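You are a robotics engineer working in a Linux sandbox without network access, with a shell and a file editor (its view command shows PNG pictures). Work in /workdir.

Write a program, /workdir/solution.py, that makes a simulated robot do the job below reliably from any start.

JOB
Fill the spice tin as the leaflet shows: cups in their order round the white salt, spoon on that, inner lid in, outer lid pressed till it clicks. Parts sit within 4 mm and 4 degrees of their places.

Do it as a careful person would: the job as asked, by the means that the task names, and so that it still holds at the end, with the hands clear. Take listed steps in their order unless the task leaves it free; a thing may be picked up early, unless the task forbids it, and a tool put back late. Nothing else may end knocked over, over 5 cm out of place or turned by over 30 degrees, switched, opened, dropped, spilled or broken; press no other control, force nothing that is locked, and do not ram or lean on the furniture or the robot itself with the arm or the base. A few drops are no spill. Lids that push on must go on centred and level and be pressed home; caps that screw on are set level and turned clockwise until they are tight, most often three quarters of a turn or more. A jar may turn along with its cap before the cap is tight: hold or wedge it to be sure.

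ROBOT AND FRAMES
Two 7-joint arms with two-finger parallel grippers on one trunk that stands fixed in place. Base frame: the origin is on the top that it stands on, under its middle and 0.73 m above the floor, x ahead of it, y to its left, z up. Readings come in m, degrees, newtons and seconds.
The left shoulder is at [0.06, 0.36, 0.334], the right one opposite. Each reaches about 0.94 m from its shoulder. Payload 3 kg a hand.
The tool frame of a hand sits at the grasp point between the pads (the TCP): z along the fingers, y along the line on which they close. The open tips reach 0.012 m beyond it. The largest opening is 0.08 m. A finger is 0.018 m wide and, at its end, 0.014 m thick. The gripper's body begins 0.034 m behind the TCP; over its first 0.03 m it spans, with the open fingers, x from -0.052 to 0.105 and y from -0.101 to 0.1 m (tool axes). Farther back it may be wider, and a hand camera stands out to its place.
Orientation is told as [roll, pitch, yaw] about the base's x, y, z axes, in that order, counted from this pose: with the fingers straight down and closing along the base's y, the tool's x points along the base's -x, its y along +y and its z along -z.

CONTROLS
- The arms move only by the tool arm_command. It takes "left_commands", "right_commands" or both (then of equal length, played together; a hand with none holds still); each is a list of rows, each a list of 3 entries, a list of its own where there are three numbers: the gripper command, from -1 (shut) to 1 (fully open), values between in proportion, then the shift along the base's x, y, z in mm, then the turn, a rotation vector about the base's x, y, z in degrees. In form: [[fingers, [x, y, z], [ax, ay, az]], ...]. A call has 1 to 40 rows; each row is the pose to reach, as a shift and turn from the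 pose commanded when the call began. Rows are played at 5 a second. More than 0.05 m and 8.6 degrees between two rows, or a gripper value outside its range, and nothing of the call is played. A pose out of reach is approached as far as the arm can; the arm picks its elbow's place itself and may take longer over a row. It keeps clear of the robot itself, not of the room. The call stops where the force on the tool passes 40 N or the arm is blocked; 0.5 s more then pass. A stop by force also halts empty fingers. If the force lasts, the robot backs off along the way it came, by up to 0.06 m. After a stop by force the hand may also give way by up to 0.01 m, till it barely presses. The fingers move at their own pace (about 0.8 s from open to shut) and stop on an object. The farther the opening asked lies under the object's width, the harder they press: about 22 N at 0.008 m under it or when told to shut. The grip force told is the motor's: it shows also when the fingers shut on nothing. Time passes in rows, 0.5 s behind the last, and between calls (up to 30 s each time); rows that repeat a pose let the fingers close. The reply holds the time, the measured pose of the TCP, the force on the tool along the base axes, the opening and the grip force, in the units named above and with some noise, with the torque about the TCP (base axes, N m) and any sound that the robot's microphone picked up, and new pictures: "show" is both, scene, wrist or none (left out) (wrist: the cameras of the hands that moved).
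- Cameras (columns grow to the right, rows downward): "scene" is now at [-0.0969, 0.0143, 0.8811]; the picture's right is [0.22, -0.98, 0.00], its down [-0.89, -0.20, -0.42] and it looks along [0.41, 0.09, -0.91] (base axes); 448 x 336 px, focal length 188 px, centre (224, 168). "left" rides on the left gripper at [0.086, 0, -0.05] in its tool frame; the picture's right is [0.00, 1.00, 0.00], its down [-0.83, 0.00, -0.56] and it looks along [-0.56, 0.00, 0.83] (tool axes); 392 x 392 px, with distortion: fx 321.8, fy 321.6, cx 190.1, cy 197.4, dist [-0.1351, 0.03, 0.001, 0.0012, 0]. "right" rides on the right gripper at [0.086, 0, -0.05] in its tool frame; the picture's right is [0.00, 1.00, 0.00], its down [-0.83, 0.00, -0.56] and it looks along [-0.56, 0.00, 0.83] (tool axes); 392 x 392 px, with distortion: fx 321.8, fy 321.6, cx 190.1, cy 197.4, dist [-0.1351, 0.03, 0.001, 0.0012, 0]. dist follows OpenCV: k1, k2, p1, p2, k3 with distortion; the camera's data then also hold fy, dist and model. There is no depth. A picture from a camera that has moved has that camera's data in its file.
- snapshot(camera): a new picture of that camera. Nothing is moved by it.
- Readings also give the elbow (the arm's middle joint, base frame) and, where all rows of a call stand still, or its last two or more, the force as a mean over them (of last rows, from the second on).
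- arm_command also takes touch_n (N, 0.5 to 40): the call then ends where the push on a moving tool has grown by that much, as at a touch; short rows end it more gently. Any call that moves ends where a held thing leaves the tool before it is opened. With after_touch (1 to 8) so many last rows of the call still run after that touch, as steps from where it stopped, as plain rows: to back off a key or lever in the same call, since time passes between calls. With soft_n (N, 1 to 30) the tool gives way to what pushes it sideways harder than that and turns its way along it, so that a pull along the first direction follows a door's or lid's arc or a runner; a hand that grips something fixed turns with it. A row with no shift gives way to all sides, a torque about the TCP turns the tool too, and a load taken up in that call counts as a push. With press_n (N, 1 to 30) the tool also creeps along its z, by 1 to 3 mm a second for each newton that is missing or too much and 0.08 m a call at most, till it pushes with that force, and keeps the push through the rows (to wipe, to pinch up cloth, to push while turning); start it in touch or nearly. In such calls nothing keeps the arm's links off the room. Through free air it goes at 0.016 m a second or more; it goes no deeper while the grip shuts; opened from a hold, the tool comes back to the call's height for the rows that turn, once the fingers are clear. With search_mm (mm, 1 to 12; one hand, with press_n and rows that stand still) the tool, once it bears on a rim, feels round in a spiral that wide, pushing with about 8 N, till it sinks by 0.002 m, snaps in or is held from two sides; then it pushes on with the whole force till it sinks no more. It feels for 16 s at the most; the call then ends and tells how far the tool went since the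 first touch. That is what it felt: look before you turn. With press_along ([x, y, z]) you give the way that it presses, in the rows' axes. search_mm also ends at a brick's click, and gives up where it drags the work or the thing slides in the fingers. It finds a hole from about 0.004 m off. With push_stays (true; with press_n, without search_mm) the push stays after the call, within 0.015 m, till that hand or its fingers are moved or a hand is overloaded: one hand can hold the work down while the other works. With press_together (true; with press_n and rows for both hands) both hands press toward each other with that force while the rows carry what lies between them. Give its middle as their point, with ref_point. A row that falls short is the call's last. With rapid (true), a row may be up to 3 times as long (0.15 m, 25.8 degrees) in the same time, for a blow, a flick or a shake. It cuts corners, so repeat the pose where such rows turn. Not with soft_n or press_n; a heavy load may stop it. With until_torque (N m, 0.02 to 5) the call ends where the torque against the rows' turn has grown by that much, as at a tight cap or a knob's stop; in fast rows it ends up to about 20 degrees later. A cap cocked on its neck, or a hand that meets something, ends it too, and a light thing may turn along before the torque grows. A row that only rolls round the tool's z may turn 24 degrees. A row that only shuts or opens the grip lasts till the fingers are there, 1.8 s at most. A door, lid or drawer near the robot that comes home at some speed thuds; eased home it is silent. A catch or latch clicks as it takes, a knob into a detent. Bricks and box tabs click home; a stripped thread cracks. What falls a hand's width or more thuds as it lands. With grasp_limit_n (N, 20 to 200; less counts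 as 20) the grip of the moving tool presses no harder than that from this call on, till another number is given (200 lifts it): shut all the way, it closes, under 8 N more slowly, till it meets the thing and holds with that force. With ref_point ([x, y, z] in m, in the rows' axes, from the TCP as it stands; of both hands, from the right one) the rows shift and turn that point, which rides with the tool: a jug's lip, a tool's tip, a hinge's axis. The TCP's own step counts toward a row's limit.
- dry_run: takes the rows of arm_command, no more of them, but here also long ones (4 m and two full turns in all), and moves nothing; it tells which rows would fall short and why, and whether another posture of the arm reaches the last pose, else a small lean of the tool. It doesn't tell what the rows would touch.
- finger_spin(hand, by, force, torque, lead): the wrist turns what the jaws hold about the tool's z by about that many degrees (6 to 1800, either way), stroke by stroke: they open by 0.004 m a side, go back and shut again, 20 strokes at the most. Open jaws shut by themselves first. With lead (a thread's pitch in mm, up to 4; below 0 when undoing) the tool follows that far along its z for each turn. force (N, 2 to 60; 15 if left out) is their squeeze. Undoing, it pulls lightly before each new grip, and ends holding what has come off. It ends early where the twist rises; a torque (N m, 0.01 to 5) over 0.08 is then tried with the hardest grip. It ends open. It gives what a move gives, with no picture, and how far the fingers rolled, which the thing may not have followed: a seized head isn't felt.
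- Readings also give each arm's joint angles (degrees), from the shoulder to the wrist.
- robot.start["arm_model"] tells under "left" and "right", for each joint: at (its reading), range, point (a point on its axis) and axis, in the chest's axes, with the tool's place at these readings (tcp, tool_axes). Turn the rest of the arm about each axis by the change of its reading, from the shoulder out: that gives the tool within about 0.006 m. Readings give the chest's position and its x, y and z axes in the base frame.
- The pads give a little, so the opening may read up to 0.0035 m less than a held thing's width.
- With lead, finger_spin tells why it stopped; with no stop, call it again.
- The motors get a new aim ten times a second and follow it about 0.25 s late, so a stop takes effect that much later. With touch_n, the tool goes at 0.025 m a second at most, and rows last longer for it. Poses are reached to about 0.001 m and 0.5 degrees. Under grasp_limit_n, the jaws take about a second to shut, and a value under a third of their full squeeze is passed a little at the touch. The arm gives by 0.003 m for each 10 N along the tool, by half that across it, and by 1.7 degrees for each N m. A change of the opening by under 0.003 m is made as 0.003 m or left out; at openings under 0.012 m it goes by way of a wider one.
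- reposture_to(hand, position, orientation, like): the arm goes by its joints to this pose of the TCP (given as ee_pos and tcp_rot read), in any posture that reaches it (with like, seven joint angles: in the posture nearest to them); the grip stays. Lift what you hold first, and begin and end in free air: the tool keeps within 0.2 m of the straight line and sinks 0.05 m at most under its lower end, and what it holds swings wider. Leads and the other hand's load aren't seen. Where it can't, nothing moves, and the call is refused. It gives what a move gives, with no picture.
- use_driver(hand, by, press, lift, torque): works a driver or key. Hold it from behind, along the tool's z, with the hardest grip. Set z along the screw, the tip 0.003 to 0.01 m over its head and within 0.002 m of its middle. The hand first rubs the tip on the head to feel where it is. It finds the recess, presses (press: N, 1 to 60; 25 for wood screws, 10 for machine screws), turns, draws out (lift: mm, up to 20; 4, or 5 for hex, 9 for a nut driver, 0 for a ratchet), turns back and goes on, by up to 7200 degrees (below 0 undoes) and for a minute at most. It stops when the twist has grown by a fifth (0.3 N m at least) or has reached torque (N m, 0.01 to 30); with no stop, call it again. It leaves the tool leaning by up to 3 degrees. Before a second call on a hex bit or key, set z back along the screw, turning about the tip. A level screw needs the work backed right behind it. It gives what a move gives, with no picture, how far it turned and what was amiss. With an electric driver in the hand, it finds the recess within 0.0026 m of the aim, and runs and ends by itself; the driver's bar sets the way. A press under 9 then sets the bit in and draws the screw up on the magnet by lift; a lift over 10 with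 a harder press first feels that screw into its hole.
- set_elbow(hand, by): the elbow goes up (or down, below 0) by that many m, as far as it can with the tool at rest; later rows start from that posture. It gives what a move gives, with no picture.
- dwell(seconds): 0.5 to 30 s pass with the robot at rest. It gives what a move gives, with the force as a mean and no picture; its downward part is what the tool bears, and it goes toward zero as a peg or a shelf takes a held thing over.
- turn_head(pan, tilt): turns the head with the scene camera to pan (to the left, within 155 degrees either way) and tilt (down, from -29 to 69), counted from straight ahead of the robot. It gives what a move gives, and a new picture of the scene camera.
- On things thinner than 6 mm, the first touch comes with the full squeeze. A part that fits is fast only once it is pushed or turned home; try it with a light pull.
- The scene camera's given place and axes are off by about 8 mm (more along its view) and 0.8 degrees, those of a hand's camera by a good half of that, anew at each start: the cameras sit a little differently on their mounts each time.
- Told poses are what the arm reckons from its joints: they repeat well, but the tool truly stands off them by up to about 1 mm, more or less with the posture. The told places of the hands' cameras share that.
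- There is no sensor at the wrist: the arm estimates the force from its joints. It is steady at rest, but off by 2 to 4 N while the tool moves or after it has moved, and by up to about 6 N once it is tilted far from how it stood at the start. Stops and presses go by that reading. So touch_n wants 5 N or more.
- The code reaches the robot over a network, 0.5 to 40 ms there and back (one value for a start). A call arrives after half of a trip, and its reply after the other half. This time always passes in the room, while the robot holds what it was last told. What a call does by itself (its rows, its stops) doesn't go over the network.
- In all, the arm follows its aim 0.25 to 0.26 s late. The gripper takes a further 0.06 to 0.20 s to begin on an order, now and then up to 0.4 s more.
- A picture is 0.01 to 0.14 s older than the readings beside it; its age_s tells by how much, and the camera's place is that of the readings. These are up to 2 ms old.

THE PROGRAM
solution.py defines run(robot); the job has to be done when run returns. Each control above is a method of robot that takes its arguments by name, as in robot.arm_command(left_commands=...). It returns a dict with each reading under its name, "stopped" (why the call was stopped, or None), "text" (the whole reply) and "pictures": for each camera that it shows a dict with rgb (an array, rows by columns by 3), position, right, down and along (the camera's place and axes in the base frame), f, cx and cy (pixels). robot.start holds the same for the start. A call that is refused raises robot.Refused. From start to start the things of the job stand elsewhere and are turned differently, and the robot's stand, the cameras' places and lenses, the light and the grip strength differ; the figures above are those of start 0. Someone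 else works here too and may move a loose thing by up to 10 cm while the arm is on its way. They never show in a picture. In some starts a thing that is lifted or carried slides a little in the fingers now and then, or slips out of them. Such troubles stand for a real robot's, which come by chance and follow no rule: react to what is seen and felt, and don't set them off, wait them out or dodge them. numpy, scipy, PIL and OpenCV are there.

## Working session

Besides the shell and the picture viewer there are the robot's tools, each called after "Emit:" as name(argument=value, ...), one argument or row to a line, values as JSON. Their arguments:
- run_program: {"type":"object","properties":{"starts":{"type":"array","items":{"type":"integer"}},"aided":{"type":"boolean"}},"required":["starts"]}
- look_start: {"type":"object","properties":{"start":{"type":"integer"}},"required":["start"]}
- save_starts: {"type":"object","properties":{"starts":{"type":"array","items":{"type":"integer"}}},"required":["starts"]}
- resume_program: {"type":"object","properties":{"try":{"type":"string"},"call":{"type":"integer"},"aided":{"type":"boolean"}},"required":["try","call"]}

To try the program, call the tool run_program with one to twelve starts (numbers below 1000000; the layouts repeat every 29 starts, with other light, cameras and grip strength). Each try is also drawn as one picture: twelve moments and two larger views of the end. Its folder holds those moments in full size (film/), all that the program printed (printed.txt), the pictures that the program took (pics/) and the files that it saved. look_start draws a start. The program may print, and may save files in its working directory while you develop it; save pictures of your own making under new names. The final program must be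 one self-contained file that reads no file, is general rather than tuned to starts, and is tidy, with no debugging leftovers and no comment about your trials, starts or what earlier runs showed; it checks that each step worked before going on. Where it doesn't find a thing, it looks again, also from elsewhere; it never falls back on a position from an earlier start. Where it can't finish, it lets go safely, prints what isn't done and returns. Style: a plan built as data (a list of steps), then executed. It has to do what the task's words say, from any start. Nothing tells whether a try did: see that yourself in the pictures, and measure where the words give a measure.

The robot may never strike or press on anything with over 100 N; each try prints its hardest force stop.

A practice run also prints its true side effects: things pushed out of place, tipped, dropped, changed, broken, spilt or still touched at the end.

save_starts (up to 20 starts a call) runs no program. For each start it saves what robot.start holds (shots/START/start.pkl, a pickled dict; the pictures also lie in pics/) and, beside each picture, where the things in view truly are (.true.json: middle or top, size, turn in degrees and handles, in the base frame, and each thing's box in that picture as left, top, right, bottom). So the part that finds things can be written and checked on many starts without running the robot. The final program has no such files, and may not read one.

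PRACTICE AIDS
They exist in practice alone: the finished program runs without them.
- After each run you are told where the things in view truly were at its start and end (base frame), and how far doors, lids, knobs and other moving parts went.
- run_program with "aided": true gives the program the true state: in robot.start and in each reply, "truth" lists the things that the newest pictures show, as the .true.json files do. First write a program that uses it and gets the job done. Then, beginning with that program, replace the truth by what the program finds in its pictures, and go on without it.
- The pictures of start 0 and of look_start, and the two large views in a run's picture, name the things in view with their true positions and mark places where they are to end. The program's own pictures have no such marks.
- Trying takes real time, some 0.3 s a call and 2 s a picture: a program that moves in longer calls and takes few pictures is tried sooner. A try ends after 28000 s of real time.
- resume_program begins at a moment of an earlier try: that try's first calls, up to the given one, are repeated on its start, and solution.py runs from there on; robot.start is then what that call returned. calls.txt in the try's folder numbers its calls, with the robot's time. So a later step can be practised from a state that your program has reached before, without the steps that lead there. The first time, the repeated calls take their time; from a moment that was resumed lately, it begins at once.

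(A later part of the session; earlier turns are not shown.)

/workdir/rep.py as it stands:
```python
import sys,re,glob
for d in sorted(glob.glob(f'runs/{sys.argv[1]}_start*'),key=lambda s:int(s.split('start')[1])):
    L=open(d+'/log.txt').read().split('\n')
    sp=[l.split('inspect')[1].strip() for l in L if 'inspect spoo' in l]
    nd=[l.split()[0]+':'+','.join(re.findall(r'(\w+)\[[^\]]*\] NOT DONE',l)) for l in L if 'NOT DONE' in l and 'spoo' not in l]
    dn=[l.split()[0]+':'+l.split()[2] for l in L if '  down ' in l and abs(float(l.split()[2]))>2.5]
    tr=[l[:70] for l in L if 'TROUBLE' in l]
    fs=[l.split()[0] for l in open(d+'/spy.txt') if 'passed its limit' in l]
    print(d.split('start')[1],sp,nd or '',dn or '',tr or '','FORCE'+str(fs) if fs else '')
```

```bash
cd /workdir; cat sp.sh; cat spy.py; cat dbg.py; python3 rep.py 051; head -60 runs/051_start95/log.txt
```

```text
#!/bin/bash
sed -n "$2,$3p" runs/$1/spy.txt | grep -v -E 'snapshot' | sed 's/ E=.*\] J=[^]]*\]//; s/arm_command //; s/; the commanded pose is now the measured one//; s/t=None None None o=None F=None E=None J=None//' | cut -c1-${4:-230}
class Spy:
    def __init__(s,r): s.r=r;s.start=r.start;s.Refused=r.Refused;s.n=0;s.f=open('spy.txt','w')
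    def __getattr__(s,k):
        def g(**a):
            o=getattr(s.r,k)(**a);s.n+=1
            std=('time','left_','right_','chest','head pan','right joints','left joints','stops so far')
            hands=[h for h in('left','right') if h+'_commands' in a or a.get('camera')==h]
            h=hands[0] if hands else 'left'
            s.f.write(f"{s.n} {k} {h} { {x:y for x,y in a.items() if 'commands' not in x} } t={o.get('time')} {o.get(h+'_ee_pos')} {o.get(h+'_tcp_rot')} o={o.get(h+'_opening')} F={o.get(h+'_force')} E={o.get(h+'_elbow')} J={o.get(h+'_joint angles')} "+' | '.join(l for l in o['text'].split('\n') if not l.startswith(std))[:400]+'\n');s.f.flush()
            return o
        return g


# ---- practice only
import pickle, sys, time
D=[];ROB=[]
def note(*a): open('log.txt','a').write(f"{ROB[0].n} "+' '.join(str(x) for x in a)+'\n')
def fmt(t): return 'None' if t is None or t.top is None else f"{(1000*t.top).round(1).tolist()} t{tilt(t.axis):.0f}@{bearing(t.axis):.0f}"+(f" yaw {t.yaw:.1f}" if t.shape is SPOON else '')
_look=Arm.look
def look(a):
    r=a.robot.snapshot(camera=a.name);f=sys._getframe(1)
    tag=f.f_code.co_name+'/'+f.f_back.f_code.co_name
    D.append(dict(tag=tag,hand=a.name,pic=r['pictures'][a.name],pos=a.pose.pos,yaw=a.pose.yaw,lean=a.pose.lean,opening=a.opening,n=a.robot.n,mount=a.mount.copy(),
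                  known={t.name:(t.top,t.axis,t.yaw) for t in JOB[0].table.parts+[JOB[0].table.tin,JOB[0].table.board]}))
    return View(r['pictures'][a.name],a)
Arm.look=look
JOB=[]
def wrapm(cls,name,before=None,after=None):
    f=getattr(cls,name)
    def g(s,*a,**k):
        if before: before(s,*a,**k)
        r=f(s,*a,**k)
        if after: after(s,r,*a,**k)
        return r
    setattr(cls,name,g)
def show(s,r,*a):
    for t in [s.table.board,s.table.tin]+s.table.parts: note('   ',t.name,fmt(t))
wrapm(Job,'__init__',after=lambda s,r,*a:JOB.append(s))
wrapm(Job,'survey',before=lambda s,st:note('SURVEY'),after=show)
wrapm(Job,'inspect',after=lambda s,r,a,parts:note('  inspect',*[f"{p.name[:4]}{(1000*(p.top-s.table.place_of(p)))[:2].round(1)}"+(f'{p.yaw:.1f}' if p.shape is SPOON else '')+('' if s.done(p) else ' NOT DONE') for p in parts if s.table.in_tin(p)]))
wrapm(Job,'measure_tin',after=lambda s,r,a,t:note('  tin',a.name,fmt(s.table.tin),(a.mount*[1000,1000,1000,1,1,1]).round(1)))
wrapm(Job,'take',before=lambda s,p,m:note('TAKE',p.name,m.arm.name,'yaw',round(m.yaw),'lean',m.lean,'size',m.grip.size))
wrapm(Job,'trim',before=lambda s,a,st:note('TRIM'))
_sl=slide_of
def slide_of(v,p):
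    r=_sl(v,p);note('  slide',round(1000*r[1],1));return r
wrapm(Job,'set_down',after=lambda s,r,a,g:note('  down',round(1000*r,1),'o',a.opening))
wrapm(Table,'sight',after=lambda s,r,v,p:len(v)==1 and sys._getframe(2).f_code.co_name in('confirm','put_in') and note('  sight',p.name,fmt(r),'' if r is None else (1000*(r.top-p.top)).round(1)))
_ti=Trouble.__init__
def ti(s,*a): _ti(s,*a);note('TROUBLE',*a)
Trouble.__init__=ti
run0=run
def run(robot):
    if 'arm_model' not in robot.start: robot.start.update({k:v for k,v in pickle.load(open('/workdir/shots/0/start.pkl','rb')).items() if k in('arm_model',)})
    ROB.append(Spy(robot));t=time.process_time()
    try: run0(ROB[0])
    finally: pickle.dump(dict(D=D),open('data2.pkl','wb'));note('cpu',round(time.process_time()-t))
82 []    FORCE['374']
90 []  ['364:4.1', '367:4.0', '370:4.2', '373:4.3', '376:4.2', '379:4.2', '382:4.0', '385:4.0', '388:4.2', '391:3.9', '394:4.1', '397:4.1', '400:4.1', '461:6.8', '464:6.7', '467:6.6', '470:6.8', '473:6.9', '476:6.8', '479:6.8', '482:6.8', '485:6.7', '488:6.7', '491:7.0', '494:6.9', '497:7.0'] ['152 TROUBLE the fennel lies otherwise than it seemed', '400 TROUBLE the inner lid does not go down into its place', '497 TROUBLE the inner lid does not go down into its place'] 
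91 []    
92 []    
93 []    
94 []    
95 []   ['63 TROUBLE the left arm did not get through: the pose is out of reach', '64 TROUBLE the left arm did not get through: the pose is out of reach', '70 TROUBLE the tin was not found', '71 TROUBLE the left arm did not get through: the pose is out of reach', '77 TROUBLE the tin was not found', '78 TROUBLE the left arm did not get through: the pose is out of reach', '84 TROUBLE the tin was not found', '85 TROUBLE the left arm did not get through: the pose is out of reach', '91 TROUBLE the tin was not found', '92 TROUBLE the left arm did not get through: the pose is out of reach', '98 TROUBLE the tin was not found', '99 TROUBLE the left arm did not get through: the pose is out of reach', '105 TROUBLE the tin was not found', '106 TROUBLE the left arm did not get through: the pose is out of reach', '112 TROUBLE the tin was not found', '113 TROUBLE the left arm did not get through: the pose is out of reach', '119 TROUBLE the tin was not found', '120 TROUBLE the left arm did not get through: the pose is out of reach', '126 TROUBLE the tin was not found', '127 TROUBLE the left arm did not get through: the pose is out of reach', '133 TROUBLE the tin was not found', '134 TROUBLE the left arm did not get through: the pose is out of reach', '140 TROUBLE the tin was not found', '141 TROUBLE the left arm did not get through: the pose is out of reach', '147 TROUBLE the tin was not found', '153 TROUBLE the tin was not found', '159 TROUBLE the tin was not found', '165 TROUBLE the tin was not found', '171 TROUBLE the tin was not found', '177 TROUBLE the tin was not found', '183 TROUBLE the tin was not found', '189 TROUBLE the tin was not found', '195 TROUBLE the tin was not found', '201 TROUBLE the tin was not found', '203 TROUBLE the left arm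 did not get through: the pose is out of reach'] 
96 []   ["42 TROUBLE the tin's rim was not seen well enough"] FORCE['266']
97 []   ['207 TROUBLE the left arm did not get through: the pose is out of reach', '212 TROUBLE the left arm did not get through: the pose is out of reach', '218 TROUBLE the tin was not found', '219 TROUBLE the left arm did not get through: the pose is out of reach', '225 TROUBLE the tin was not found', '226 TROUBLE the left arm did not get through: the pose is out of reach', '232 TROUBLE the tin was not found', '233 TROUBLE the left arm did not get through: the pose is out of reach', '239 TROUBLE the tin was not found', '240 TROUBLE the left arm did not get through: the pose is out of reach', '246 TROUBLE the tin was not found', '247 TROUBLE the left arm did not get through: the pose is out of reach', '253 TROUBLE the tin was not found', '254 TROUBLE the left arm did not get through: the pose is out of reach', '260 TROUBLE the tin was not found', '261 TROUBLE the left arm did not get through: the pose is out of reach', '267 TROUBLE the tin was not found', '268 TROUBLE the left arm did not get through: the pose is out of reach', '274 TROUBLE the tin was not found', '275 TROUBLE the left arm did not get through: the pose is out of reach', '281 TROUBLE the tin was not found', '282 TROUBLE the left arm did not get through: the pose is out of reach', '288 TROUBLE the tin was not found', '289 TROUBLE the left arm did not get through: the pose is out of reach', '295 TROUBLE the tin was not found', '296 TROUBLE the left arm did not get through: the pose is out of reach', '302 TROUBLE the tin was not found', '303 TROUBLE the left arm did not get through: the pose is out of reach', '309 TROUBLE the tin was not found', '310 TROUBLE the left arm did not get through: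 the pose is out of reach'] 
98 []    
0 SURVEY
41   tin left [346.9, 80.4, 82.0] t0@0 [ 0.5 -3.3 -6.2 -0.1  0.5  0.1]
44     board [352.3, 81.5, 12.0] t0@0
44     tin [346.9, 80.4, 82.0] t0@0
44     salt [472.4, 497.3, 44.8] t19@112
44     turmeric [140.9, 256.3, 44.7] t19@-179
44     nigella [508.0, 399.2, 50.0] t0@0
44     chilli [382.3, 234.7, 50.0] t0@0
44     fennel [187.5, 343.5, 50.0] t0@0
44     rock salt [203.7, 156.1, 50.0] t0@0
44     cumin [377.3, 327.7, 50.0] t0@0
44     spoon [252.5, 405.2, 30.0] t0@0 yaw 90.4
44     inner lid [443.6, -110.5, 33.0] t0@0
44     outer lid [217.5, -143.7, 49.0] t0@0
47 TAKE salt left yaw 108 lean -22 size (0.048, 0.058)
49   sight salt [473.6, 497.5, 43.9] t16@89 [ 1.2  0.2 -0.8]
51   sight salt [473.8, 497.0, 43.8] t15@87 [ 0.3 -0.6 -0.2]
58   down 0.8 o 0.0532
63 TROUBLE the left arm did not get through: the pose is out of reach
64 TROUBLE the left arm did not get through: the pose is out of reach
64 SURVEY
70 TROUBLE the tin was not found
71 TROUBLE the left arm did not get through: the pose is out of reach
71 SURVEY
77 TROUBLE the tin was not found
78 TROUBLE the left arm did not get through: the pose is out of reach
78 SURVEY
84 TROUBLE the tin was not found
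85 TROUBLE the left arm did not get through: the pose is out of reach
85 SURVEY
91 TROUBLE the tin was not found
92 TROUBLE the left arm did not get through: the pose is out of reach
92 SURVEY
98 TROUBLE the tin was not found
99 TROUBLE the left arm did not get through: the pose is out of reach
99 SURVEY
105 TROUBLE the tin was not found
106 TROUBLE the left arm did not get through: the pose is out of reach
106 SURVEY
112 TROUBLE the tin was not found
113 TROUBLE the left arm did not get through: the pose is out of reach
113 SURVEY
119 TROUBLE the tin was not found
120 TROUBLE the left arm did not get through: the pose is out of reach
120 SURVEY
126 TROUBLE the tin was not found
127 TROUBLE the left arm did not get through: the pose is out of reach
127 SURVEY
133 TROUBLE the tin was not found
134 TROUBLE the left arm did not get through: the pose is out of reach
134 SURVEY
140 TROUBLE the tin was not found
141 TROUBLE the left arm did not get through: the pose is out of reach
141 SURVEY
147 TROUBLE the tin was not found
147 SURVEY
153 TROUBLE the tin was not found
153 SURVEY
159 TROUBLE the tin was not found
159 SURVEY
```

View /workdir/runs/051_start95/film.png

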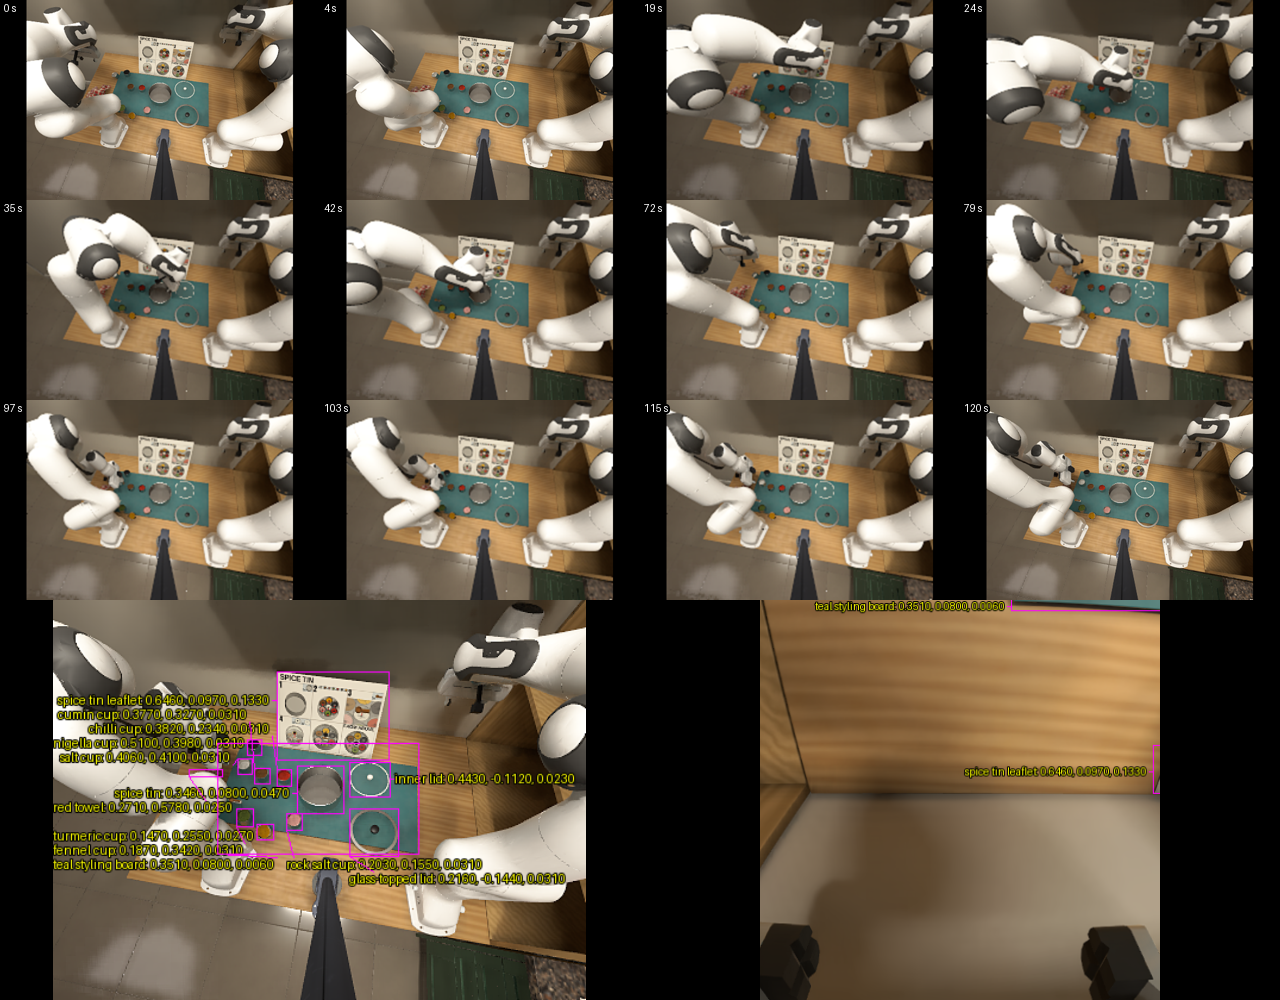

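```bash
cd /workdir; sed -n 44,80p runs/051_start95/spy.txt | grep -v snapshot | cut -c1-520; echo; sed -n 200,203p runs/051_start95/spy.txt | cut -c1-600
```

```text
45 arm_command left {} t=72.3 [0.4714, 0.4973, 0.2] [0.1, 0.1, 18.3] o=0.0799 F=[-0.4, -0.4, -0.1] E=[0.0939, 0.398, 0.6571] J=[13.4, -8.2, -32.5, 148.6, -7.1, 38.7, 5.1] 
46 reposture_to left {'hand': 'left', 'position': [0.47239062728787584, 0.49733619606538165, 0.2], 'orientation': [0, 0, np.float64(18.43569762463286)], 'like': [np.float64(-18.43569762463286), -8.2, 0, 148.6, 0, 38.7, 0]} t=74.0 [0.4727, 0.4976, 0.1996] [0.0, 0.0, 18.4] o=0.0799 F=[-0.9, -0.4, 1.1] E=[0.101, 0.3768, 0.6578] J=[-14.4, -6.8, -4.2, 148.6, -0.8, 38.2, 0.4] 
47 dry_run left {} t=None None None o=None F=None E=None J=None every row is in reach
48 arm_command left {} t=78.5 [0.4724, 0.492, 0.1289] [-1.0, -2.8, 108.5] o=0.0721 F=[-0.7, -0.7, 0.5] E=[0.1561, 0.3909, 0.6449] J=[-19.4, 3.4, 1.7, 150.9, -7.0, 24.9, 97.1] 
50 arm_command left {'touch_n': 6} t=81.1 [0.4785, 0.4933, 0.0824] [5.4, -6.8, 107.1] o=0.0721 F=[0.5, 0.0, 1.3] E=[0.205, 0.409, 0.6221] J=[-20.6, 13.4, 3.3, 144.6, -16.1, 28.4, 104.7] 
52 arm_command left {'touch_n': 6} t=85.9 [0.4737, 0.4962, 0.0421] [5.8, -7.8, 107.1] o=0.0721 F=[0.9, -0.3, 1.6] E=[0.236, 0.4179, 0.603] J=[-18.5, 19.9, 0.3, 143.6, -20.5, 23.5, 108.6] 
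53 arm_command left {} t=87.6 [0.4735, 0.4962, 0.0423] [5.8, -7.9, 107.1] o=0.0532 F=[0.9, 0.8, 0.0] E=[0.236, 0.4179, 0.603] J=[-18.4, 19.9, 0.3, 143.6, -20.4, 23.6, 108.6] 
54 arm_command left {} t=88.3 [0.4735, 0.4962, 0.0423] [5.8, -7.9, 107.1] o=0.0532 F=[0.8, 0.9, 0.0] E=[0.236, 0.4179, 0.603] J=[-18.4, 19.9, 0.3, 143.6, -20.4, 23.6, 108.6] 
55 arm_command left {} t=89.6 [0.478, 0.4933, 0.1027] [5.7, -7.9, 107.1] o=0.0532 F=[-0.8, 1.4, -0.1] E=[0.1901, 0.401, 0.6311] J=[-19.0, 10.1, 2.3, 144.8, -15.7, 31.8, 104.6] 
56 arm_command left {} t=97.4 [0.4048, 0.4113, 0.0788] [-0.2, -22.0, -75.4] o=0.0532 F=[-0.2, 0.1, 0.1] E=[0.232, 0.4921, 0.5779] J=[-44.0, 27.4, 17.0, 133.4, -151.1, -28.9, 49.7] 
57 arm_command left {'touch_n': 6} t=100.5 [0.4049, 0.4106, 0.0536] [-0.1, -21.9, -75.8] o=0.0532 F=[-1.1, -0.3, -1.0] E=[0.2449, 0.5019, 0.5629] J=[-43.0, 31.3, 15.3, 132.6, -149.1, -26.4, 45.8] 
58 arm_command left {'touch_n': 6} t=102.7 [0.4052, 0.4111, 0.0492] [-0.1, -22.0, -75.8] o=0.0532 F=[0.4, 0.8, -0.2] E=[0.247, 0.5051, 0.559] J=[-43.1, 32.1, 15.3, 132.4, -148.8, -25.9, 45.2] stopped in row 8 (left hand): the force on the tool changed by as much as was asked; the commanded pose now lies on the row's line, as far along as the tool got
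59 arm_command left {} t=104.2 [0.4053, 0.4111, 0.0492] [-0.1, -22.0, -75.8] o=0.0683 F=[0.3, 0.9, -0.3] E=[0.247, 0.5051, 0.559] J=[-43.1, 32.1, 15.3, 132.4, -148.8, -25.9, 45.2] 
60 arm_command left {} t=104.9 [0.4053, 0.4111, 0.0492] [-0.1, -22.0, -75.8] o=0.0683 F=[0.3, 0.9, -0.4] E=[0.247, 0.5051, 0.559] J=[-43.1, 32.1, 15.3, 132.4, -148.8, -25.9, 45.2] 
61 arm_command left {} t=106.2 [0.4053, 0.4101, 0.0607] [-0.1, -22.0, -75.8] o=0.0683 F=[0.6, 0.2, 0.6] E=[0.2422, 0.498, 0.568] J=[-42.5, 30.1, 14.9, 133.0, -148.7, -27.2, 45.9] 
62 arm_command left {} t=107.3 [0.3989, 0.432, 0.1179] [0.6, -22.0, -76.0] o=0.0683 F=[-0.9, -0.6, -0.6] E=[0.1961, 0.503, 0.594] J=[-59.4, 24.1, 32.6, 132.8, -163.7, -32.7, 61.4] left hand out of reach, approached as far as the arm can: row 3 (row 3: joint 5, 6 at its end (1 is at the shoulder); short by 0.012 m and 0.0 degrees)
63 arm_command left {} t=108.0 [0.3989, 0.4331, 0.1191] [0.6, -22.0, -76.0] o=0.0683 F=[-1.1, 0.2, 0.0] E=[0.196, 0.503, 0.5951] J=[-59.5, 24.0, 32.5, 132.7, -163.7, -32.9, 61.3] left hand out of reach, approached as far as the arm can: row 1 (row 1: joint 5, 6 at its end (1 is at the shoulder); short by 0.004 m and 1.0 degrees)
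64 arm_command left {} t=108.8 [0.3975, 0.4339, 0.1222] [1.1, -22.0, -75.7] o=0.0683 F=[0.0, 0.2, -0.3] E=[0.191, 0.5009, 0.598] J=[-60.5, 23.1, 33.0, 133.5, -162.8, -32.6, 60.4] left hand out of reach, approached as far as the arm can: row 1 (row 1: joint 5, 6 at its end (1 is at the shoulder); short by 0.018 m and 0.0 degrees)
65 dry_run left {} t=None None None o=None F=None E=None J=None left hand would fall short: row 1, 2, 3, 4, 5, 6 (row 1: joint 5, 6 at its end (1 is at the shoulder); short by 0.044 m and 0.0 degrees; another posture of the arm reaches the last pose)
66 dry_run left {} t=None None None o=None F=None E=None J=None left hand would fall short: row 1, 2, 3, 4, 5, 6 (row 1: joint 5, 6 at its end (1 is at the shoulder); short by 0.044 m and 0.0 degrees; another posture of the arm reaches the last pose)
67 dry_run left {} t=None None None o=None F=None E=None J=None left hand would fall short: row 1, 2, 3, 4, 5, 6 (row 1: joint 5, 6 at its end (1 is at the shoulder); short by 0.044 m and 0.0 degrees; another posture of the arm reaches the last pose)
68 dry_run left {} t=None None None o=None F=None E=None J=None left hand would fall short: row 1, 2, 3, 4, 5, 6 (row 1: joint 5, 6 at its end (1 is at the shoulder); short by 0.044 m and 0.0 degrees; another posture of the arm reaches the last pose)
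69 dry_run left {} t=None None None o=None F=None E=None J=None left hand would fall short: row 1, 2, 3, 4, 5, 6 (row 1: joint 5, 6 at its end (1 is at the shoulder); short by 0.044 m and 0.0 degrees; another posture of the arm reaches the last pose)
70 dry_run left {} t=None None None o=None F=None E=None J=None left hand would fall short: row 1, 2, 3, 4, 5, 6 (row 1: joint 5, 6 at its end (1 is at the shoulder); short by 0.044 m and 0.0 degrees; another posture of the arm reaches the last pose)
71 arm_command left {} t=110.0 [0.3964, 0.4349, 0.1249] [1.1, -22.0, -75.7] o=0.0799 F=[0.3, 0.5, -0.1] E=[0.1901, 0.5001, 0.5991] J=[-60.9, 22.6, 33.1, 133.7, -162.6, -33.0, 60.1] left hand out of reach, approached as far as the arm can: row 1 (row 1: joint 5, 6 at its end (1 is at the shoulder); short by 0.018 m and 0.0 degrees)
72 dry_run left {} t=None None None o=None F=None E=None J=None left hand would fall short: row 1, 2, 3, 4, 5, 6 (row 1: joint 5, 6 at its end (1 is at the shoulder); short by 0.042 m and 0.0 degrees; another posture of the arm reaches the last pose)
73 dry_run left {} t=None None None o=None F=None E=None J=None left hand would fall short: row 1, 2, 3, 4, 5, 6 (row 1: joint 5, 6 at its end (1 is at the shoulder); short by 0.042 m and 0.0 degrees; another posture of the arm reaches the last pose)
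74 dry_run left {} t=None None None o=None F=None E=None J=None left hand would fall short: row 1, 2, 3, 4, 5, 6 (row 1: joint 5, 6 at its end (1 is at the shoulder); short by 0.042 m and 0.0 degrees; another posture of the arm reaches the last pose)
75 dry_run left {} t=None None None o=None F=None E=None J=None left hand would fall short: row 1, 2, 3, 4, 5, 6 (row 1: joint 5, 6 at its end (1 is at the shoulder); short by 0.042 m and 0.0 degrees; another posture of the arm reaches the last pose)
76 dry_run left {} t=None None None o=None F=None E=None J=None left hand would fall short: row 1, 2, 3, 4, 5 (row 1: joint 5, 6 at its end (1 is at the shoulder); short by 0.042 m and 0.0 degrees; another posture of the arm reaches the last pose)
77 dry_run left {} t=None None None o=None F=None E=None J=None left hand would fall short: row 1, 2, 3, 4, 5, 6 (row 1: joint 5, 6 at its end (1 is at the shoulder); short by 0.042 m and 0.0 degrees; another posture of the arm reaches the last pose)
78 arm_command left {} t=110.8 [0.3961, 0.4358, 0.1274] [1.7, -22.0, -75.9] o=0.0799 F=[-0.8, -0.6, 0.0] E=[0.1871, 0.4989, 0.601] J=[-61.7, 22.0, 33.6, 134.1, -162.0, -33.0, 59.2] left hand out of reach, approached as far as the arm can: row 1 (row 1: joint 5, 6 at its end (1 is at the shoulder); short by 0.018 m and 0.0 degrees)
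79 dry_run left {} t=None None None o=None F=None E=None J=None left hand would fall short: row 1, 2, 3, 4, 5, 6 (row 1: joint 5, 6 at its end (1 is at the shoulder); short by 0.04 m and 0.0 degrees; another posture of the arm reaches the last pose)
80 dry_run left {} t=None None None o=None F=None E=None J=None left hand would fall short: row 1, 2, 3, 4, 5, 6 (row 1: joint 5, 6 at its end (1 is at the shoulder); short by 0.04 m and 0.0 degrees; another posture of the arm reaches the last pose)

200 dry_run left {} t=None None None o=None F=None E=None J=None left hand would fall short: row 1, 2, 3, 4, 5 (row 1: joint 5, 6 at its end (1 is at the shoulder); short by 0.015 m and 0.0 degrees; another posture of the arm reaches the last pose)
201 dry_run left {} t=None None None o=None F=None E=None J=None left hand would fall short: row 1, 2, 3, 4, 5, 6 (row 1: joint 5, 6 at its end (1 is at the shoulder); short by 0.015 m and 0.0 degrees; another posture of the arm reaches the last pose)
202 arm_command left {} t=119.5 [0.3871, 0.4409, 0.1544] [4.9, -21.3, -75.5] o=0.0799 F=[-0.6, -0.2, 0.5] E=[0.1532, 0.4901, 0.6191] J=[-77.0, 17.4, 47.9, 137.6, -163.3, -32.6, 60.8] left hand out of reach, approached as far as the arm can: row 1 (row 1: joint 5, 6 at its end (1 is at the shoulder); short by 0.015 m and 0.0 degrees)
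203 arm_command left {} t=120.2 [0.3874, 0.441, 0.1564] [4.9, -21.2, -75.6] o=0.0799 F=[0.0, 0.8, -0.4] E=[0.1519, 0.4881, 0.6199] J=[-77.1, 17.1, 48.0, 137.6, -163.0, -32.9, 60.7] left hand out of reach, approached as far as the arm can: row 1 (row 1: joint 5, 6 at its end (1 is at the shoulder); short by 0.006 m and 1.0 degrees)
```

```bash
cd /workdir; grep -n -B8 -m1 TROUBLE runs/051_start97/log.txt;  sed -n 190,222p runs/051_start97/spy.txt | grep -v snapshot | cut -c1-520
```

```text
45-177 TAKE rock salt left yaw -22 lean 0 size (0.017, 0.021)
46-179   sight rock salt [439.1, 209.9, 50.0] t0@0 [-0.1 -0.5  0. ]
47-181   sight rock salt [439.5, 209.4, 50.0] t0@0 [ 0.3 -0.4  0. ]
48-190   down 0.4 o 0.0193
49-197   inspect salt[-0.   0.6] turm[0.2 0.5] nige[-0.2  1.1] chil[0.8 0.5] fenn[0.5 0.9] rock[0.2 0.2]
50-199 TAKE cumin left yaw -12 lean 22 size (0.048, 0.058)
51-201   sight cumin [140.0, 105.1, 45.7] t24@-167 [-1.4 -2.1  1.3]
52-203   sight cumin [140.8, 105.5, 44.9] t20@178 [ 0.8  0.4 -0.9]
53:207 TROUBLE the left arm did not get through: the pose is out of reach
190 arm_command left {'touch_n': 6} t=338.4 [0.2826, -0.0584, 0.0544] [-0.3, 0.4, -60.0] o=0.0193 F=[-1.6, -0.7, 1.1] E=[0.1599, 0.1998, 0.5999] J=[55.7, 20.8, 5.4, 141.0, -4.9, 18.8, 5.3] stopped in row 9 (left hand): the force on the tool changed by as much as was asked; the commanded pose now lies on the row's line, as far along as the tool got
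191 arm_command left {} t=339.9 [0.2822, -0.0581, 0.0541] [-0.3, 0.4, -60.0] o=0.0126 F=[-1.4, -0.9, 0.2] E=[0.1599, 0.1998, 0.5999] J=[55.7, 20.8, 5.4, 141.1, -4.9, 18.7, 5.4] 
192 arm_command left {} t=340.6 [0.2821, -0.0581, 0.0542] [-0.3, 0.4, -60.0] o=0.0126 F=[-1.4, -0.8, 0.2] E=[0.1599, 0.1998, 0.5999] J=[55.7, 20.8, 5.4, 141.1, -4.9, 18.7, 5.4] 
193 arm_command left {} t=341.9 [0.2823, -0.0577, 0.0658] [-0.3, 0.4, -60.0] o=0.0126 F=[-1.6, -0.2, -0.8] E=[0.155, 0.2079, 0.607] J=[55.3, 18.8, 5.8, 141.5, -4.5, 20.3, 5.1] 
194 arm_command left {} t=343.0 [0.283, -0.0579, 0.1391] [-0.3, 0.4, -60.0] o=0.0126 F=[-0.1, -1.4, -0.4] E=[0.1231, 0.2549, 0.6371] J=[53.5, 7.5, 8.1, 142.3, -1.4, 30.6, 2.8] 
195 dry_run left {} t=None None None o=None F=None E=None J=None every row is in reach
196 arm_command left {} t=345.3 [0.3271, -0.1375, 0.1917] [0.2, 34.2, -61.5] o=0.0796 F=[-2.1, 1.0, -0.2] E=[0.189, 0.1549, 0.5529] J=[55.1, 33.4, 8.2, 90.1, -3.6, 91.1, 2.9] 
198 arm_command left {} t=348.6 [0.1611, 0.0467, 0.1992] [0.0, -0.1, -72.1] o=0.0796 F=[-0.9, -1.0, -1.0] E=[0.0131, 0.411, 0.6529] J=[62.0, -26.2, 11.9, 167.0, 8.4, 38.9, -5.9] 
199 dry_run left {} t=None None None o=None F=None E=None J=None every row is in reach
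200 arm_command left {} t=352.5 [0.147, 0.0981, 0.1275] [5.3, 5.0, -10.9] o=0.0715 F=[-0.7, 0.2, -0.9] E=[0.014, 0.3639, 0.6569] J=[51.8, -19.0, 24.3, 173.2, 18.4, 32.7, 47.1] 
202 arm_command left {'touch_n': 6} t=354.9 [0.1389, 0.0989, 0.0841] [9.7, 0.0, -10.1] o=0.0715 F=[-0.9, -0.6, -1.1] E=[0.049, 0.306, 0.656] J=[42.1, -7.1, 35.0, 172.7, 0.6, 22.0, 66.0] 
204 arm_command left {'touch_n': 6} t=359.6 [0.1405, 0.1063, 0.0435] [3.3, 2.6, -11.4] o=0.0715 F=[0.7, -0.1, -0.5] E=[0.14, 0.2679, 0.6368] J=[28.7, 8.0, 30.4, 172.2, -40.9, 6.7, 88.4] 
205 arm_command left {} t=361.3 [0.1405, 0.1064, 0.0434] [3.3, 2.6, -11.4] o=0.0522 F=[0.2, 0.0, 0.0] E=[0.1411, 0.2679, 0.6369] J=[28.8, 8.1, 30.3, 172.2, -41.0, 6.7, 88.5] 
206 arm_command left {} t=362.0 [0.1405, 0.1064, 0.0434] [3.4, 2.6, -11.4] o=0.0522 F=[0.6, -0.2, -0.5] E=[0.1411, 0.2679, 0.6369] J=[28.8, 8.0, 30.3, 172.2, -41.0, 6.7, 88.5] 
207 arm_command left {} t=362.7 [0.141, 0.1064, 0.0444] [3.3, 2.6, -11.4] o=0.0522 F=[0.4, 0.1, -0.8] E=[0.1391, 0.269, 0.6382] J=[28.0, 7.7, 31.4, 172.5, -39.8, 6.7, 87.5] left hand out of reach, approached as far as the arm can: row 1 (row 1: the arm would meet the robot's body; short by 0.014 m and 0.0 degrees)
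208 arm_command left {'touch_n': 6} t=363.7 [0.1405, 0.1063, 0.0432] [3.3, 2.6, -11.4] o=0.0522 F=[1.1, 0.6, 3.4] E=[0.141, 0.268, 0.637] J=[28.9, 8.1, 30.2, 172.2, -41.0, 6.7, 88.4] stopped in row 2 (left hand): the force on the tool changed by as much as was asked; the commanded pose now lies on the row's line, as far along as the tool got
209 arm_command left {} t=365.2 [0.1404, 0.1063, 0.0432] [3.4, 2.6, -11.4] o=0.0683 F=[0.8, -0.2, -0.2] E=[0.141, 0.268, 0.637] J=[28.9, 8.1, 30.2, 172.2, -41.0, 6.7, 88.5] 
210 arm_command left {} t=365.9 [0.1404, 0.1063, 0.0432] [3.4, 2.6, -11.4] o=0.0683 F=[0.8, -0.2, -0.2] E=[0.141, 0.268, 0.637] J=[28.9, 8.1, 30.2, 172.2, -41.0, 6.7, 88.5] 
211 arm_command left {} t=366.6 [0.1404, 0.1063, 0.0432] [3.4, 2.6, -11.4] o=0.0683 F=[0.9, -0.2, -0.3] E=[0.141, 0.268, 0.637] J=[28.9, 8.1, 30.2, 172.2, -41.0, 6.7, 88.5] left hand out of reach, approached as far as the arm can: row 1 (row 1: the arm would meet the robot's body; short by 0.003 m and 0.0 degrees)
212 arm_command left {} t=367.3 [0.1404, 0.1063, 0.0432] [3.4, 2.6, -11.4] o=0.0683 F=[0.8, -0.2, -0.3] E=[0.141, 0.268, 0.637] J=[28.9, 8.1, 30.2, 172.2, -41.0, 6.7, 88.5] left hand out of reach, approached as far as the arm can: row 1 (row 1: the arm would meet the robot's body; short by 0.028 m and 0.0 degrees)
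213 dry_run left {} t=None None None o=None F=None E=None J=None left hand would fall short: row 1 (row 1: joint 4 at its end (1 is at the shoulder); short by 0.124 m and 0.0 degrees; another posture of the arm reaches the last pose)
214 dry_run left {} t=None None None o=None F=None E=None J=None left hand would fall short: row 1 (row 1: joint 4 at its end (1 is at the shoulder); short by 0.124 m and 0.0 degrees; another posture of the arm reaches the last pose)
215 dry_run left {} t=None None None o=None F=None E=None J=None left hand would fall short: row 1 (row 1: joint 4 at its end (1 is at the shoulder); short by 0.124 m and 0.0 degrees; another posture of the arm reaches the last pose)
216 dry_run left {} t=None None None o=None F=None E=None J=None left hand would fall short: row 1 (row 1: joint 4 at its end (1 is at the shoulder); short by 0.124 m and 0.0 degrees; another posture of the arm reaches the last pose)
217 dry_run left {} t=None None None o=None F=None E=None J=None left hand would fall short: row 1 (row 1: joint 4 at its end (1 is at the shoulder); short by 0.124 m and 0.0 degrees; another posture of the arm reaches the last pose)
218 dry_run left {} t=None None None o=None F=None E=None J=None left hand would fall short: row 1 (row 1: joint 4 at its end (1 is at the shoulder); short by 0.124 m and 0.0 degrees; another posture of the arm reaches the last pose)
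219 arm_command left {} t=368.6 [0.141, 0.1062, 0.0432] [3.4, 2.6, -11.4] o=0.08 F=[0.4, 0.1, -0.5] E=[0.141, 0.268, 0.637] J=[28.8, 8.1, 30.2, 172.2, -40.9, 6.7, 88.3] left hand out of reach, approached as far as the arm can: row 1 (row 1: the arm would meet the robot's body; short by 0.021 m and 0.0 degrees)
220 dry_run left {} t=None None None o=None F=None E=None J=None left hand would fall short: row 1 (row 1: joint 4 at its end (1 is at the shoulder); short by 0.124 m and 0.0 degrees; another posture of the arm reaches the last pose)
221 dry_run left {} t=None None None o=None F=None E=None J=None left hand would fall short: row 1 (row 1: joint 4 at its end (1 is at the shoulder); short by 0.124 m and 0.0 degrees; another posture of the arm reaches the last pose)
222 dry_run left {} t=None None None o=None F=None E=None J=None left hand would fall short: row 1 (row 1: joint 4 at its end (1 is at the shoulder); short by 0.124 m and 0.0 degrees; another posture of the arm reaches the last pose)
```

```bash
cd /workdir; tail -8 runs/051_start82/log.txt; sed -n 366,380p runs/051_start82/spy.txt | grep -v snapshot | cut -c1-520; echo; awk '$1>245 && $1<285' runs/051_start96/log.txt;  sed -n 258,272p runs/051_start96/spy.txt | grep -v snapshot | cut -c1-520; grep -n cumin runs/051_start97/log.txt | head
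```

```text
353   down -0.0 o 0.0315
358   sight outer lid [413.9, -395.2, 49.0] t0@0 [0.3 0.8 0. ]
361 TAKE outer lid right yaw -6 lean 0 size (0.025, 0.035)
363   sight outer lid [413.5, -395.9, 49.0] t0@0 [-0.4 -0.7  0. ]
365   sight outer lid [413.3, -396.2, 49.0] t0@0 [-0.2 -0.3  0. ]
373   down 0.7 o 0.0314
379   sight outer lid [345.0, -120.1, 110.0] t0@0 [-0.2 -0.1  0. ]
380 cpu 34
366 arm_command right {'touch_n': 6} t=623.4 [0.4129, -0.3959, 0.0395] [0.0, 0.0, -5.6] o=0.0515 F=[-2.5, -0.7, -0.9] E=[0.207, -0.418, 0.6199] J=[-29.4, 14.6, 15.2, 160.2, -34.1, 6.8, 24.8] 
367 arm_command right {} t=625.1 [0.4129, -0.396, 0.0395] [0.0, -0.1, -5.6] o=0.0314 F=[-2.2, 2.2, -0.2] E=[0.207, -0.418, 0.6199] J=[-29.4, 14.6, 15.2, 160.2, -34.1, 6.8, 24.8] 
368 arm_command right {} t=625.8 [0.4129, -0.3959, 0.0395] [0.0, 0.0, -5.5] o=0.0314 F=[-2.8, 1.1, -1.7] E=[0.207, -0.418, 0.6199] J=[-29.6, 14.6, 15.3, 160.2, -34.0, 6.9, 24.6] 
369 arm_command right {} t=627.1 [0.4128, -0.3964, 0.1] [0.0, 0.0, -5.6] o=0.0314 F=[-1.5, 0.6, -3.9] E=[0.138, -0.3631, 0.651] J=[-43.6, -1.1, 38.4, 164.2, 2.3, 16.6, -1.9] 
370 arm_command right {} t=630.8 [0.3449, -0.1196, 0.1257] [0.0, 0.2, 39.9] o=0.0314 F=[-2.7, 0.9, -0.9] E=[0.08, -0.29, 0.6521] J=[-17.6, -7.5, 61.6, 160.8, 16.6, 23.9, -11.4] 
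371 arm_command right {} t=631.5 [0.345, -0.1199, 0.1258] [0.0, 0.1, 39.8] o=0.0314 F=[-2.5, 1.1, -0.9] E=[0.0791, -0.2899, 0.652] J=[-17.6, -7.6, 61.5, 160.8, 16.7, 23.9, -11.4] 
372 arm_command right {'touch_n': 6} t=634.3 [0.3444, -0.1208, 0.1061] [0.0, 0.1, 39.8] o=0.0314 F=[-0.6, 2.6, -2.0] E=[0.122, -0.3061, 0.6499] J=[-24.1, -0.1, 64.3, 161.2, 0.3, 19.0, 0.1] 
373 arm_command right {'touch_n': 6} t=636.4 [0.3447, -0.1207, 0.1012] [0.0, 0.1, 39.8] o=0.0314 F=[-2.0, 0.0, -2.6] E=[0.136, -0.314, 0.6479] J=[-24.4, 2.3, 62.8, 161.0, -6.6, 18.2, 4.9] stopped in row 8 (right hand): the force on the tool changed by as much as was asked; the commanded pose now lies on the row's line, as far along as the tool got
374 arm_command right {'press_n': 12, 'press_along': [0, 0, -1]} t=637.4 [0.3455, -0.1205, 0.0995] [0.2, -0.1, 40.1] o=0.0314 F=[-2.7, -1.2, -2.6] E=[0.1409, -0.317, 0.6471] J=[-24.5, 3.2, 62.2, 161.0, -8.6, 17.6, 5.9] heard: snap | stopped in row 3 (right hand): the force on the tool passed its limit at 41 N (the readings are from after the stop); the commanded pose is now the measured one
375 arm_command right {} t=639.7 [0.3455, -0.1203, 0.0993] [0.1, -0.2, 40.2] o=0.0463 F=[-2.6, -0.1, -0.3] E=[0.142, -0.317, 0.647] J=[-24.3, 3.3, 61.9, 161.1, -9.4, 17.4, 6.3] 
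376 arm_command right {} t=640.4 [0.3455, -0.1203, 0.0993] [0.1, -0.2, 40.2] o=0.0463 F=[-2.6, -0.1, -0.3] E=[0.142, -0.317, 0.647] J=[-24.3, 3.3, 61.9, 161.1, -9.4, 17.4, 6.3] 
377 arm_command right {} t=641.7 [0.3454, -0.12, 0.1107] [0.1, -0.3, 40.2] o=0.0463 F=[-3.5, -0.5, -0.4] E=[0.1111, -0.2999, 0.6512] J=[-23.8, -2.2, 65.3, 161.2, 6.4, 19.5, -4.7] 
378 arm_command right {} t=642.8 [0.3457, -0.1207, 0.1846] [0.0, -0.1, 39.9] o=0.0463 F=[-2.3, 0.3, -0.9] E=[-0.0091, -0.281, 0.643] J=[-9.2, -23.3, 54.1, 158.9, 30.5, 39.3, -21.8] 
380 arm_command right {} t=647.4 [0.6199, -0.5479, 0.2893] [0.0, -0.1, -0.2] o=0.0463 F=[-4.4, 0.8, -0.4] E=[0.1799, -0.4242, 0.6309] J=[-43.9, 10.6, 26.6, 112.8, -5.6, 57.7, -14.5] 

250   down 0.0 o 0.0193
257   inspect salt[-0.6  0.7] turm[-0.2 -0.4] nige[-0.5  0.8] chil[1.1 0.6] fenn[-0.3  1.9] rock[0.3 1.4]
260 TAKE cumin left yaw -27 lean 0 size (0.017, 0.021)
262   sight cumin [327.2, 224.4, 50.0] t0@0 [ 1.1 -0.4  0. ]
264   sight cumin [327.4, 224.1, 50.0] t0@0 [ 0.2 -0.3  0. ]
273   down -0.1 o 0.0193
280   inspect salt[-0.4  1. ] turm[0.1 0. ] nige[-0.6  0.8] chil[1.1 0.7] fenn[-0.3  2. ] rock[0.3 1.5] cumi[ 1.1 -1. ]
283 TAKE spoon left yaw 0 lean 34 size (0.038, 0.047)
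258 arm_command left {} t=424.3 [0.354, 0.2103, 0.2001] [-0.2, -0.2, -27.4] o=0.08 F=[-1.2, -0.6, 0.2] E=[-0.015, 0.3542, 0.6522] J=[13.3, -26.7, 16.0, 166.9, 11.7, 39.2, -8.8] 
259 reposture_to left {'hand': 'left', 'position': [0.35424351500134577, 0.21050189646037257, 0.2], 'orientation': [0, 0, np.float64(-26.95737972997104)], 'like': [np.float64(26.95737972997104), -26.7, 0, 166.9, 0, 39.2, 0]} t=425.5 [0.3547, 0.2106, 0.2004] [-0.2, -0.2, -26.9] o=0.08 F=[0.7, -1.9, 0.1] E=[0.0019, 0.3871, 0.654] J=[26.1, -25.8, 0.9, 167.0, 0.9, 38.7, -0.7] 
260 dry_run left {} t=None None None o=None F=None E=None J=None every row is in reach
261 arm_command left {} t=428.2 [0.3254, 0.225, 0.1351] [0.2, 0.0, -26.9] o=0.0 F=[0.2, -1.6, 0.7] E=[0.0202, 0.3291, 0.6569] J=[7.6, -19.5, 25.7, 173.9, 19.6, 25.1, -12.7] 
263 arm_command left {'touch_n': 6} t=430.8 [0.3266, 0.2243, 0.0901] [0.3, 0.0, -26.9] o=0.0 F=[0.3, -2.9, -1.0] E=[0.097, 0.3182, 0.6559] J=[2.2, -6.0, 29.1, 173.4, 12.5, 12.1, -8.1] 
265 arm_command left {'touch_n': 6} t=436.1 [0.327, 0.2243, 0.0504] [0.3, 0.0, -26.9] o=0.0 F=[-0.8, 0.7, 0.2] E=[0.1779, 0.331, 0.637] J=[6.1, 7.4, 11.5, 170.1, -33.4, 3.1, 23.9] stopped in row 21 (left hand): the force on the tool changed by as much as was asked; the commanded pose now lies on the row's line, as far along as the tool got
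266 arm_command left {} t=437.1 [0.3261, 0.2244, 0.0508] [0.1, 0.0, -27.1] o=0.0193 F=[-2.7, 1.2, 6.6] E=[0.1779, 0.331, 0.637] J=[5.2, 7.2, 12.5, 170.4, -32.6, 3.0, 23.0] stopped in row 1 (left hand): the force on the tool passed its limit at 40 N (the readings are from after the stop); the commanded pose is now the measured one
267 arm_command left {} t=438.5 [0.326, 0.2246, 0.0506] [-0.1, 0.0, -27.2] o=0.0193 F=[-0.5, -0.1, 0.5] E=[0.178, 0.332, 0.637] J=[4.6, 7.2, 13.1, 170.5, -32.0, 3.0, 22.3] 
268 arm_command left {} t=439.9 [0.3277, 0.2232, 0.1096] [0.0, 0.0, -26.7] o=0.0193 F=[-1.5, -2.3, -2.5] E=[0.0591, 0.3131, 0.6569] J=[-0.3, -12.3, 34.6, 173.1, 22.7, 18.3, -14.8] 
269 arm_command left {} t=444.2 [0.284, 0.0537, 0.136] [0.1, 0.0, -119.9] o=0.0193 F=[-1.7, -1.8, -1.9] E=[0.0742, 0.3042, 0.6549] J=[19.9, -6.2, 35.8, 160.0, 8.3, 25.1, -71.8] 
271 arm_command left {} t=445.0 [0.2829, 0.0517, 0.1358] [0.1, 0.1, -119.8] o=0.0193 F=[-0.6, -1.7, -1.6] E=[0.0749, 0.3031, 0.6549] J=[20.0, -6.0, 36.0, 159.9, 8.0, 25.1, -71.3] 
272 arm_command left {'touch_n': 6} t=453.4 [0.2836, 0.0535, 0.0584] [0.1, 0.0, -119.8] o=0.0193 F=[-0.9, -1.1, -1.1] E=[0.177, 0.2709, 0.626] J=[24.3, 12.6, 23.6, 157.6, -25.7, 11.8, -47.2] 
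11:45     cumin [141.4, 107.1, 44.5] t18@-174
50:199 TAKE cumin left yaw -12 lean 22 size (0.048, 0.058)
51:201   sight cumin [140.0, 105.1, 45.7] t24@-167 [-1.4 -2.1  1.3]
52:203   sight cumin [140.8, 105.5, 44.9] t20@178 [ 0.8  0.4 -0.9]
```

```bash
cd /workdir; awk '$1>345 && $1<560' runs/051_start90/log.txt | grep -v '  down [3-7]' | cut -c1-200;  sed -n 355,366p runs/051_start90/spy.txt | grep -v snapshot | cut -c1-420
```

```text
350   inspect salt[-1.5 -0.6] turm[ 0.4 -0.1] nige[-1.8  0.2] chil[-1.6  0.3] fenn[0.7 1.4] rock[ 0.  -1.4] cumi[-1.5 -1.5] spoo[-1.3  0.8]91.2
352 TAKE inner lid left yaw -51 lean 0 size (0.017, 0.025)
354   sight inner lid [442.0, -110.4, 33.0] t0@0 [-1.2  1.3  0. ]
356   sight inner lid [442.2, -111.5, 33.0] t0@0 [ 0.2 -1.1  0. ]
400 TROUBLE the inner lid does not go down into its place
407 SURVEY
444   tin left [346.0, 80.7, 82.0] t0@0 [-0.1 -0.7  7.6 -0.5  0.  -0. ]
447     board [351.4, 80.8, 12.0] t0@0
447     tin [346.0, 80.7, 82.0] t0@0
447     salt [344.6, 80.0, 54.0] t0@0
447     turmeric [402.9, 80.6, 54.0] t0@0
447     nigella [372.4, 32.0, 54.0] t0@0
447     chilli [316.2, 32.1, 54.0] t0@0
447     fennel [290.2, 82.1, 54.0] t0@0
447     rock salt [317.8, 128.2, 54.0] t0@0
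447     cumin [372.7, 128.1, 54.0] t0@0
447     spoon [344.7, 81.5, 46.0] t0@0 yaw 91.2
447     inner lid [443.3, -113.0, 33.0] t0@0
447     outer lid [203.1, -144.3, 49.0] t0@0
449 TAKE inner lid left yaw -51 lean 0 size (0.017, 0.025)
451   sight inner lid [442.7, -112.7, 33.0] t0@0 [-0.6  0.3  0. ]
453   sight inner lid [442.4, -112.7, 33.0] t0@0 [-0.3 -0.1  0. ]
497 TROUBLE the inner lid does not go down into its place
504 SURVEY
541   tin left [346.2, 80.2, 82.0] t0@0 [-2.1 -1.2  6.9 -0.8  0.4 -0.2]
544     board [354.0, 80.5, 12.0] t0@0
544     tin [346.2, 80.2, 82.0] t0@0
544     salt [344.7, 79.5, 54.0] t0@0
544     turmeric [403.1, 80.1, 54.0] t0@0
544     nigella [372.6, 31.5, 54.0] t0@0
544     chilli [316.4, 31.5, 54.0] t0@0
544     fennel [290.4, 81.5, 54.0] t0@0
544     rock salt [318.0, 127.7, 54.0] t0@0
544     cumin [372.9, 127.6, 54.0] t0@0
544     spoon [344.9, 81.0, 46.0] t0@0 yaw 91.2
544     inner lid [444.8, -115.4, 33.0] t0@0
544     outer lid [205.0, -146.9, 49.0] t0@0
546 TAKE inner lid left yaw -51 lean 0 size (0.017, 0.025)
548   sight inner lid [442.4, -114.3, 33.0] t0@0 [-2.4  1.1  0. ]
550   sight inner lid [442.0, -114.1, 33.0] t0@0 [-0.4  0.2  0. ]
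558   down 0.1 o 0.0211
355 arm_command left {'touch_n': 6} t=572.9 [0.4411, -0.1101, 0.0862] [0.0, 0.0, -51.1] o=0.042 F=[1.6, -0.3, -0.2] E=[0.208, 0.181, 0.5639] J=[50.3, 30.7, 0.7, 115.0, -0.5, 34.3, 0.2] 
357 arm_command left {'touch_n': 6} t=579.4 [0.4418, -0.111, 0.0291] [0.0, 0.0, -51.1] o=0.042 F=[0.5, 0.4, -0.1] E=[0.226, 0.16, 0.5323] J=[50.2, 38.1, 0.8, 112.8, -0.9, 29.0, 0.5] 
358 arm_command left {} t=580.9 [0.4419, -0.111, 0.0291] [0.0, -0.1, -51.1] o=0.0208 F=[0.7, 0.4, -0.2] E=[0.226, 0.16, 0.5323] J=[50.2, 38.1, 0.7, 112.8, -0.9, 29.0, 0.5] 
359 arm_command left {} t=581.6 [0.4419, -0.111, 0.0292] [0.0, -0.1, -51.0] o=0.0208 F=[0.4, 0.3, 0.8] E=[0.226, 0.16, 0.5323] J=[50.2, 38.1, 0.7, 112.8, -0.9, 29.0, 0.5] 
360 arm_command left {} t=583.0 [0.4415, -0.111, 0.0893] [0.0, 0.0, -51.1] o=0.0208 F=[1.3, 0.0, -1.0] E=[0.2081, 0.1819, 0.5649] J=[49.8, 30.4, 1.2, 114.8, -1.0, 34.8, 0.6] 
361 arm_command left {} t=586.1 [0.3451, 0.0815, 0.1156] [0.0, -0.1, -44.5] o=0.0208 F=[1.9, 1.1, -0.4] E=[0.125, 0.297, 0.6479] J=[44.7, 1.4, -0.3, 156.7, 0.0, 21.8, -0.1] 
362 arm_command left {} t=586.9 [0.3452, 0.0814, 0.1154] [0.0, -0.1, -44.5] o=0.0208 F=[1.8, 1.2, -0.4] E=[0.125, 0.297, 0.6479] J=[44.7, 1.5, -0.4, 156.7, 0.0, 21.7, -0.2] 
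363 arm_command left {'touch_n': 6} t=591.4 [0.3448, 0.0816, 0.0763] [0.0, -0.1, -44.5] o=0.0208 F=[1.6, 0.2, 1.5] E=[0.1539, 0.2681, 0.633] J=[44.4, 9.1, -0.1, 156.0, 0.0, 14.7, -0.1] 
364 arm_command left {'touch_n': 6} t=592.9 [0.3452, 0.0813, 0.0753] [0.0, -0.2, -44.5] o=0.0208 F=[2.1, 0.8, 1.7] E=[0.155, 0.267, 0.6321] J=[44.4, 9.3, -0.1, 155.9, 0.0, 14.5, -0.1] stopped in row 5 (left hand): the force on the tool changed by as much as was asked; the commanded pose now lies on the row's line, as far along as the tool got
365 arm_command left {} t=593.8 [0.346, 0.0815, 0.0787] [0.0, -0.1, -44.5] o=0.0208 F=[1.3, 0.2, 0.9] E=[0.153, 0.2701, 0.6341] J=[44.3, 8.7, 0.0, 155.9, 0.0, 15.3, -0.3] 
366 arm_command left {'touch_n': 6} t=594.8 [0.3461, 0.0818, 0.0767] [0.0, -0.1, -44.5] o=0.0208 F=[2.3, -0.7, 1.4] E=[0.154, 0.2683, 0.633] J=[44.3, 9.1, -0.1, 155.9, -0.1, 14.9, -0.2] 
```

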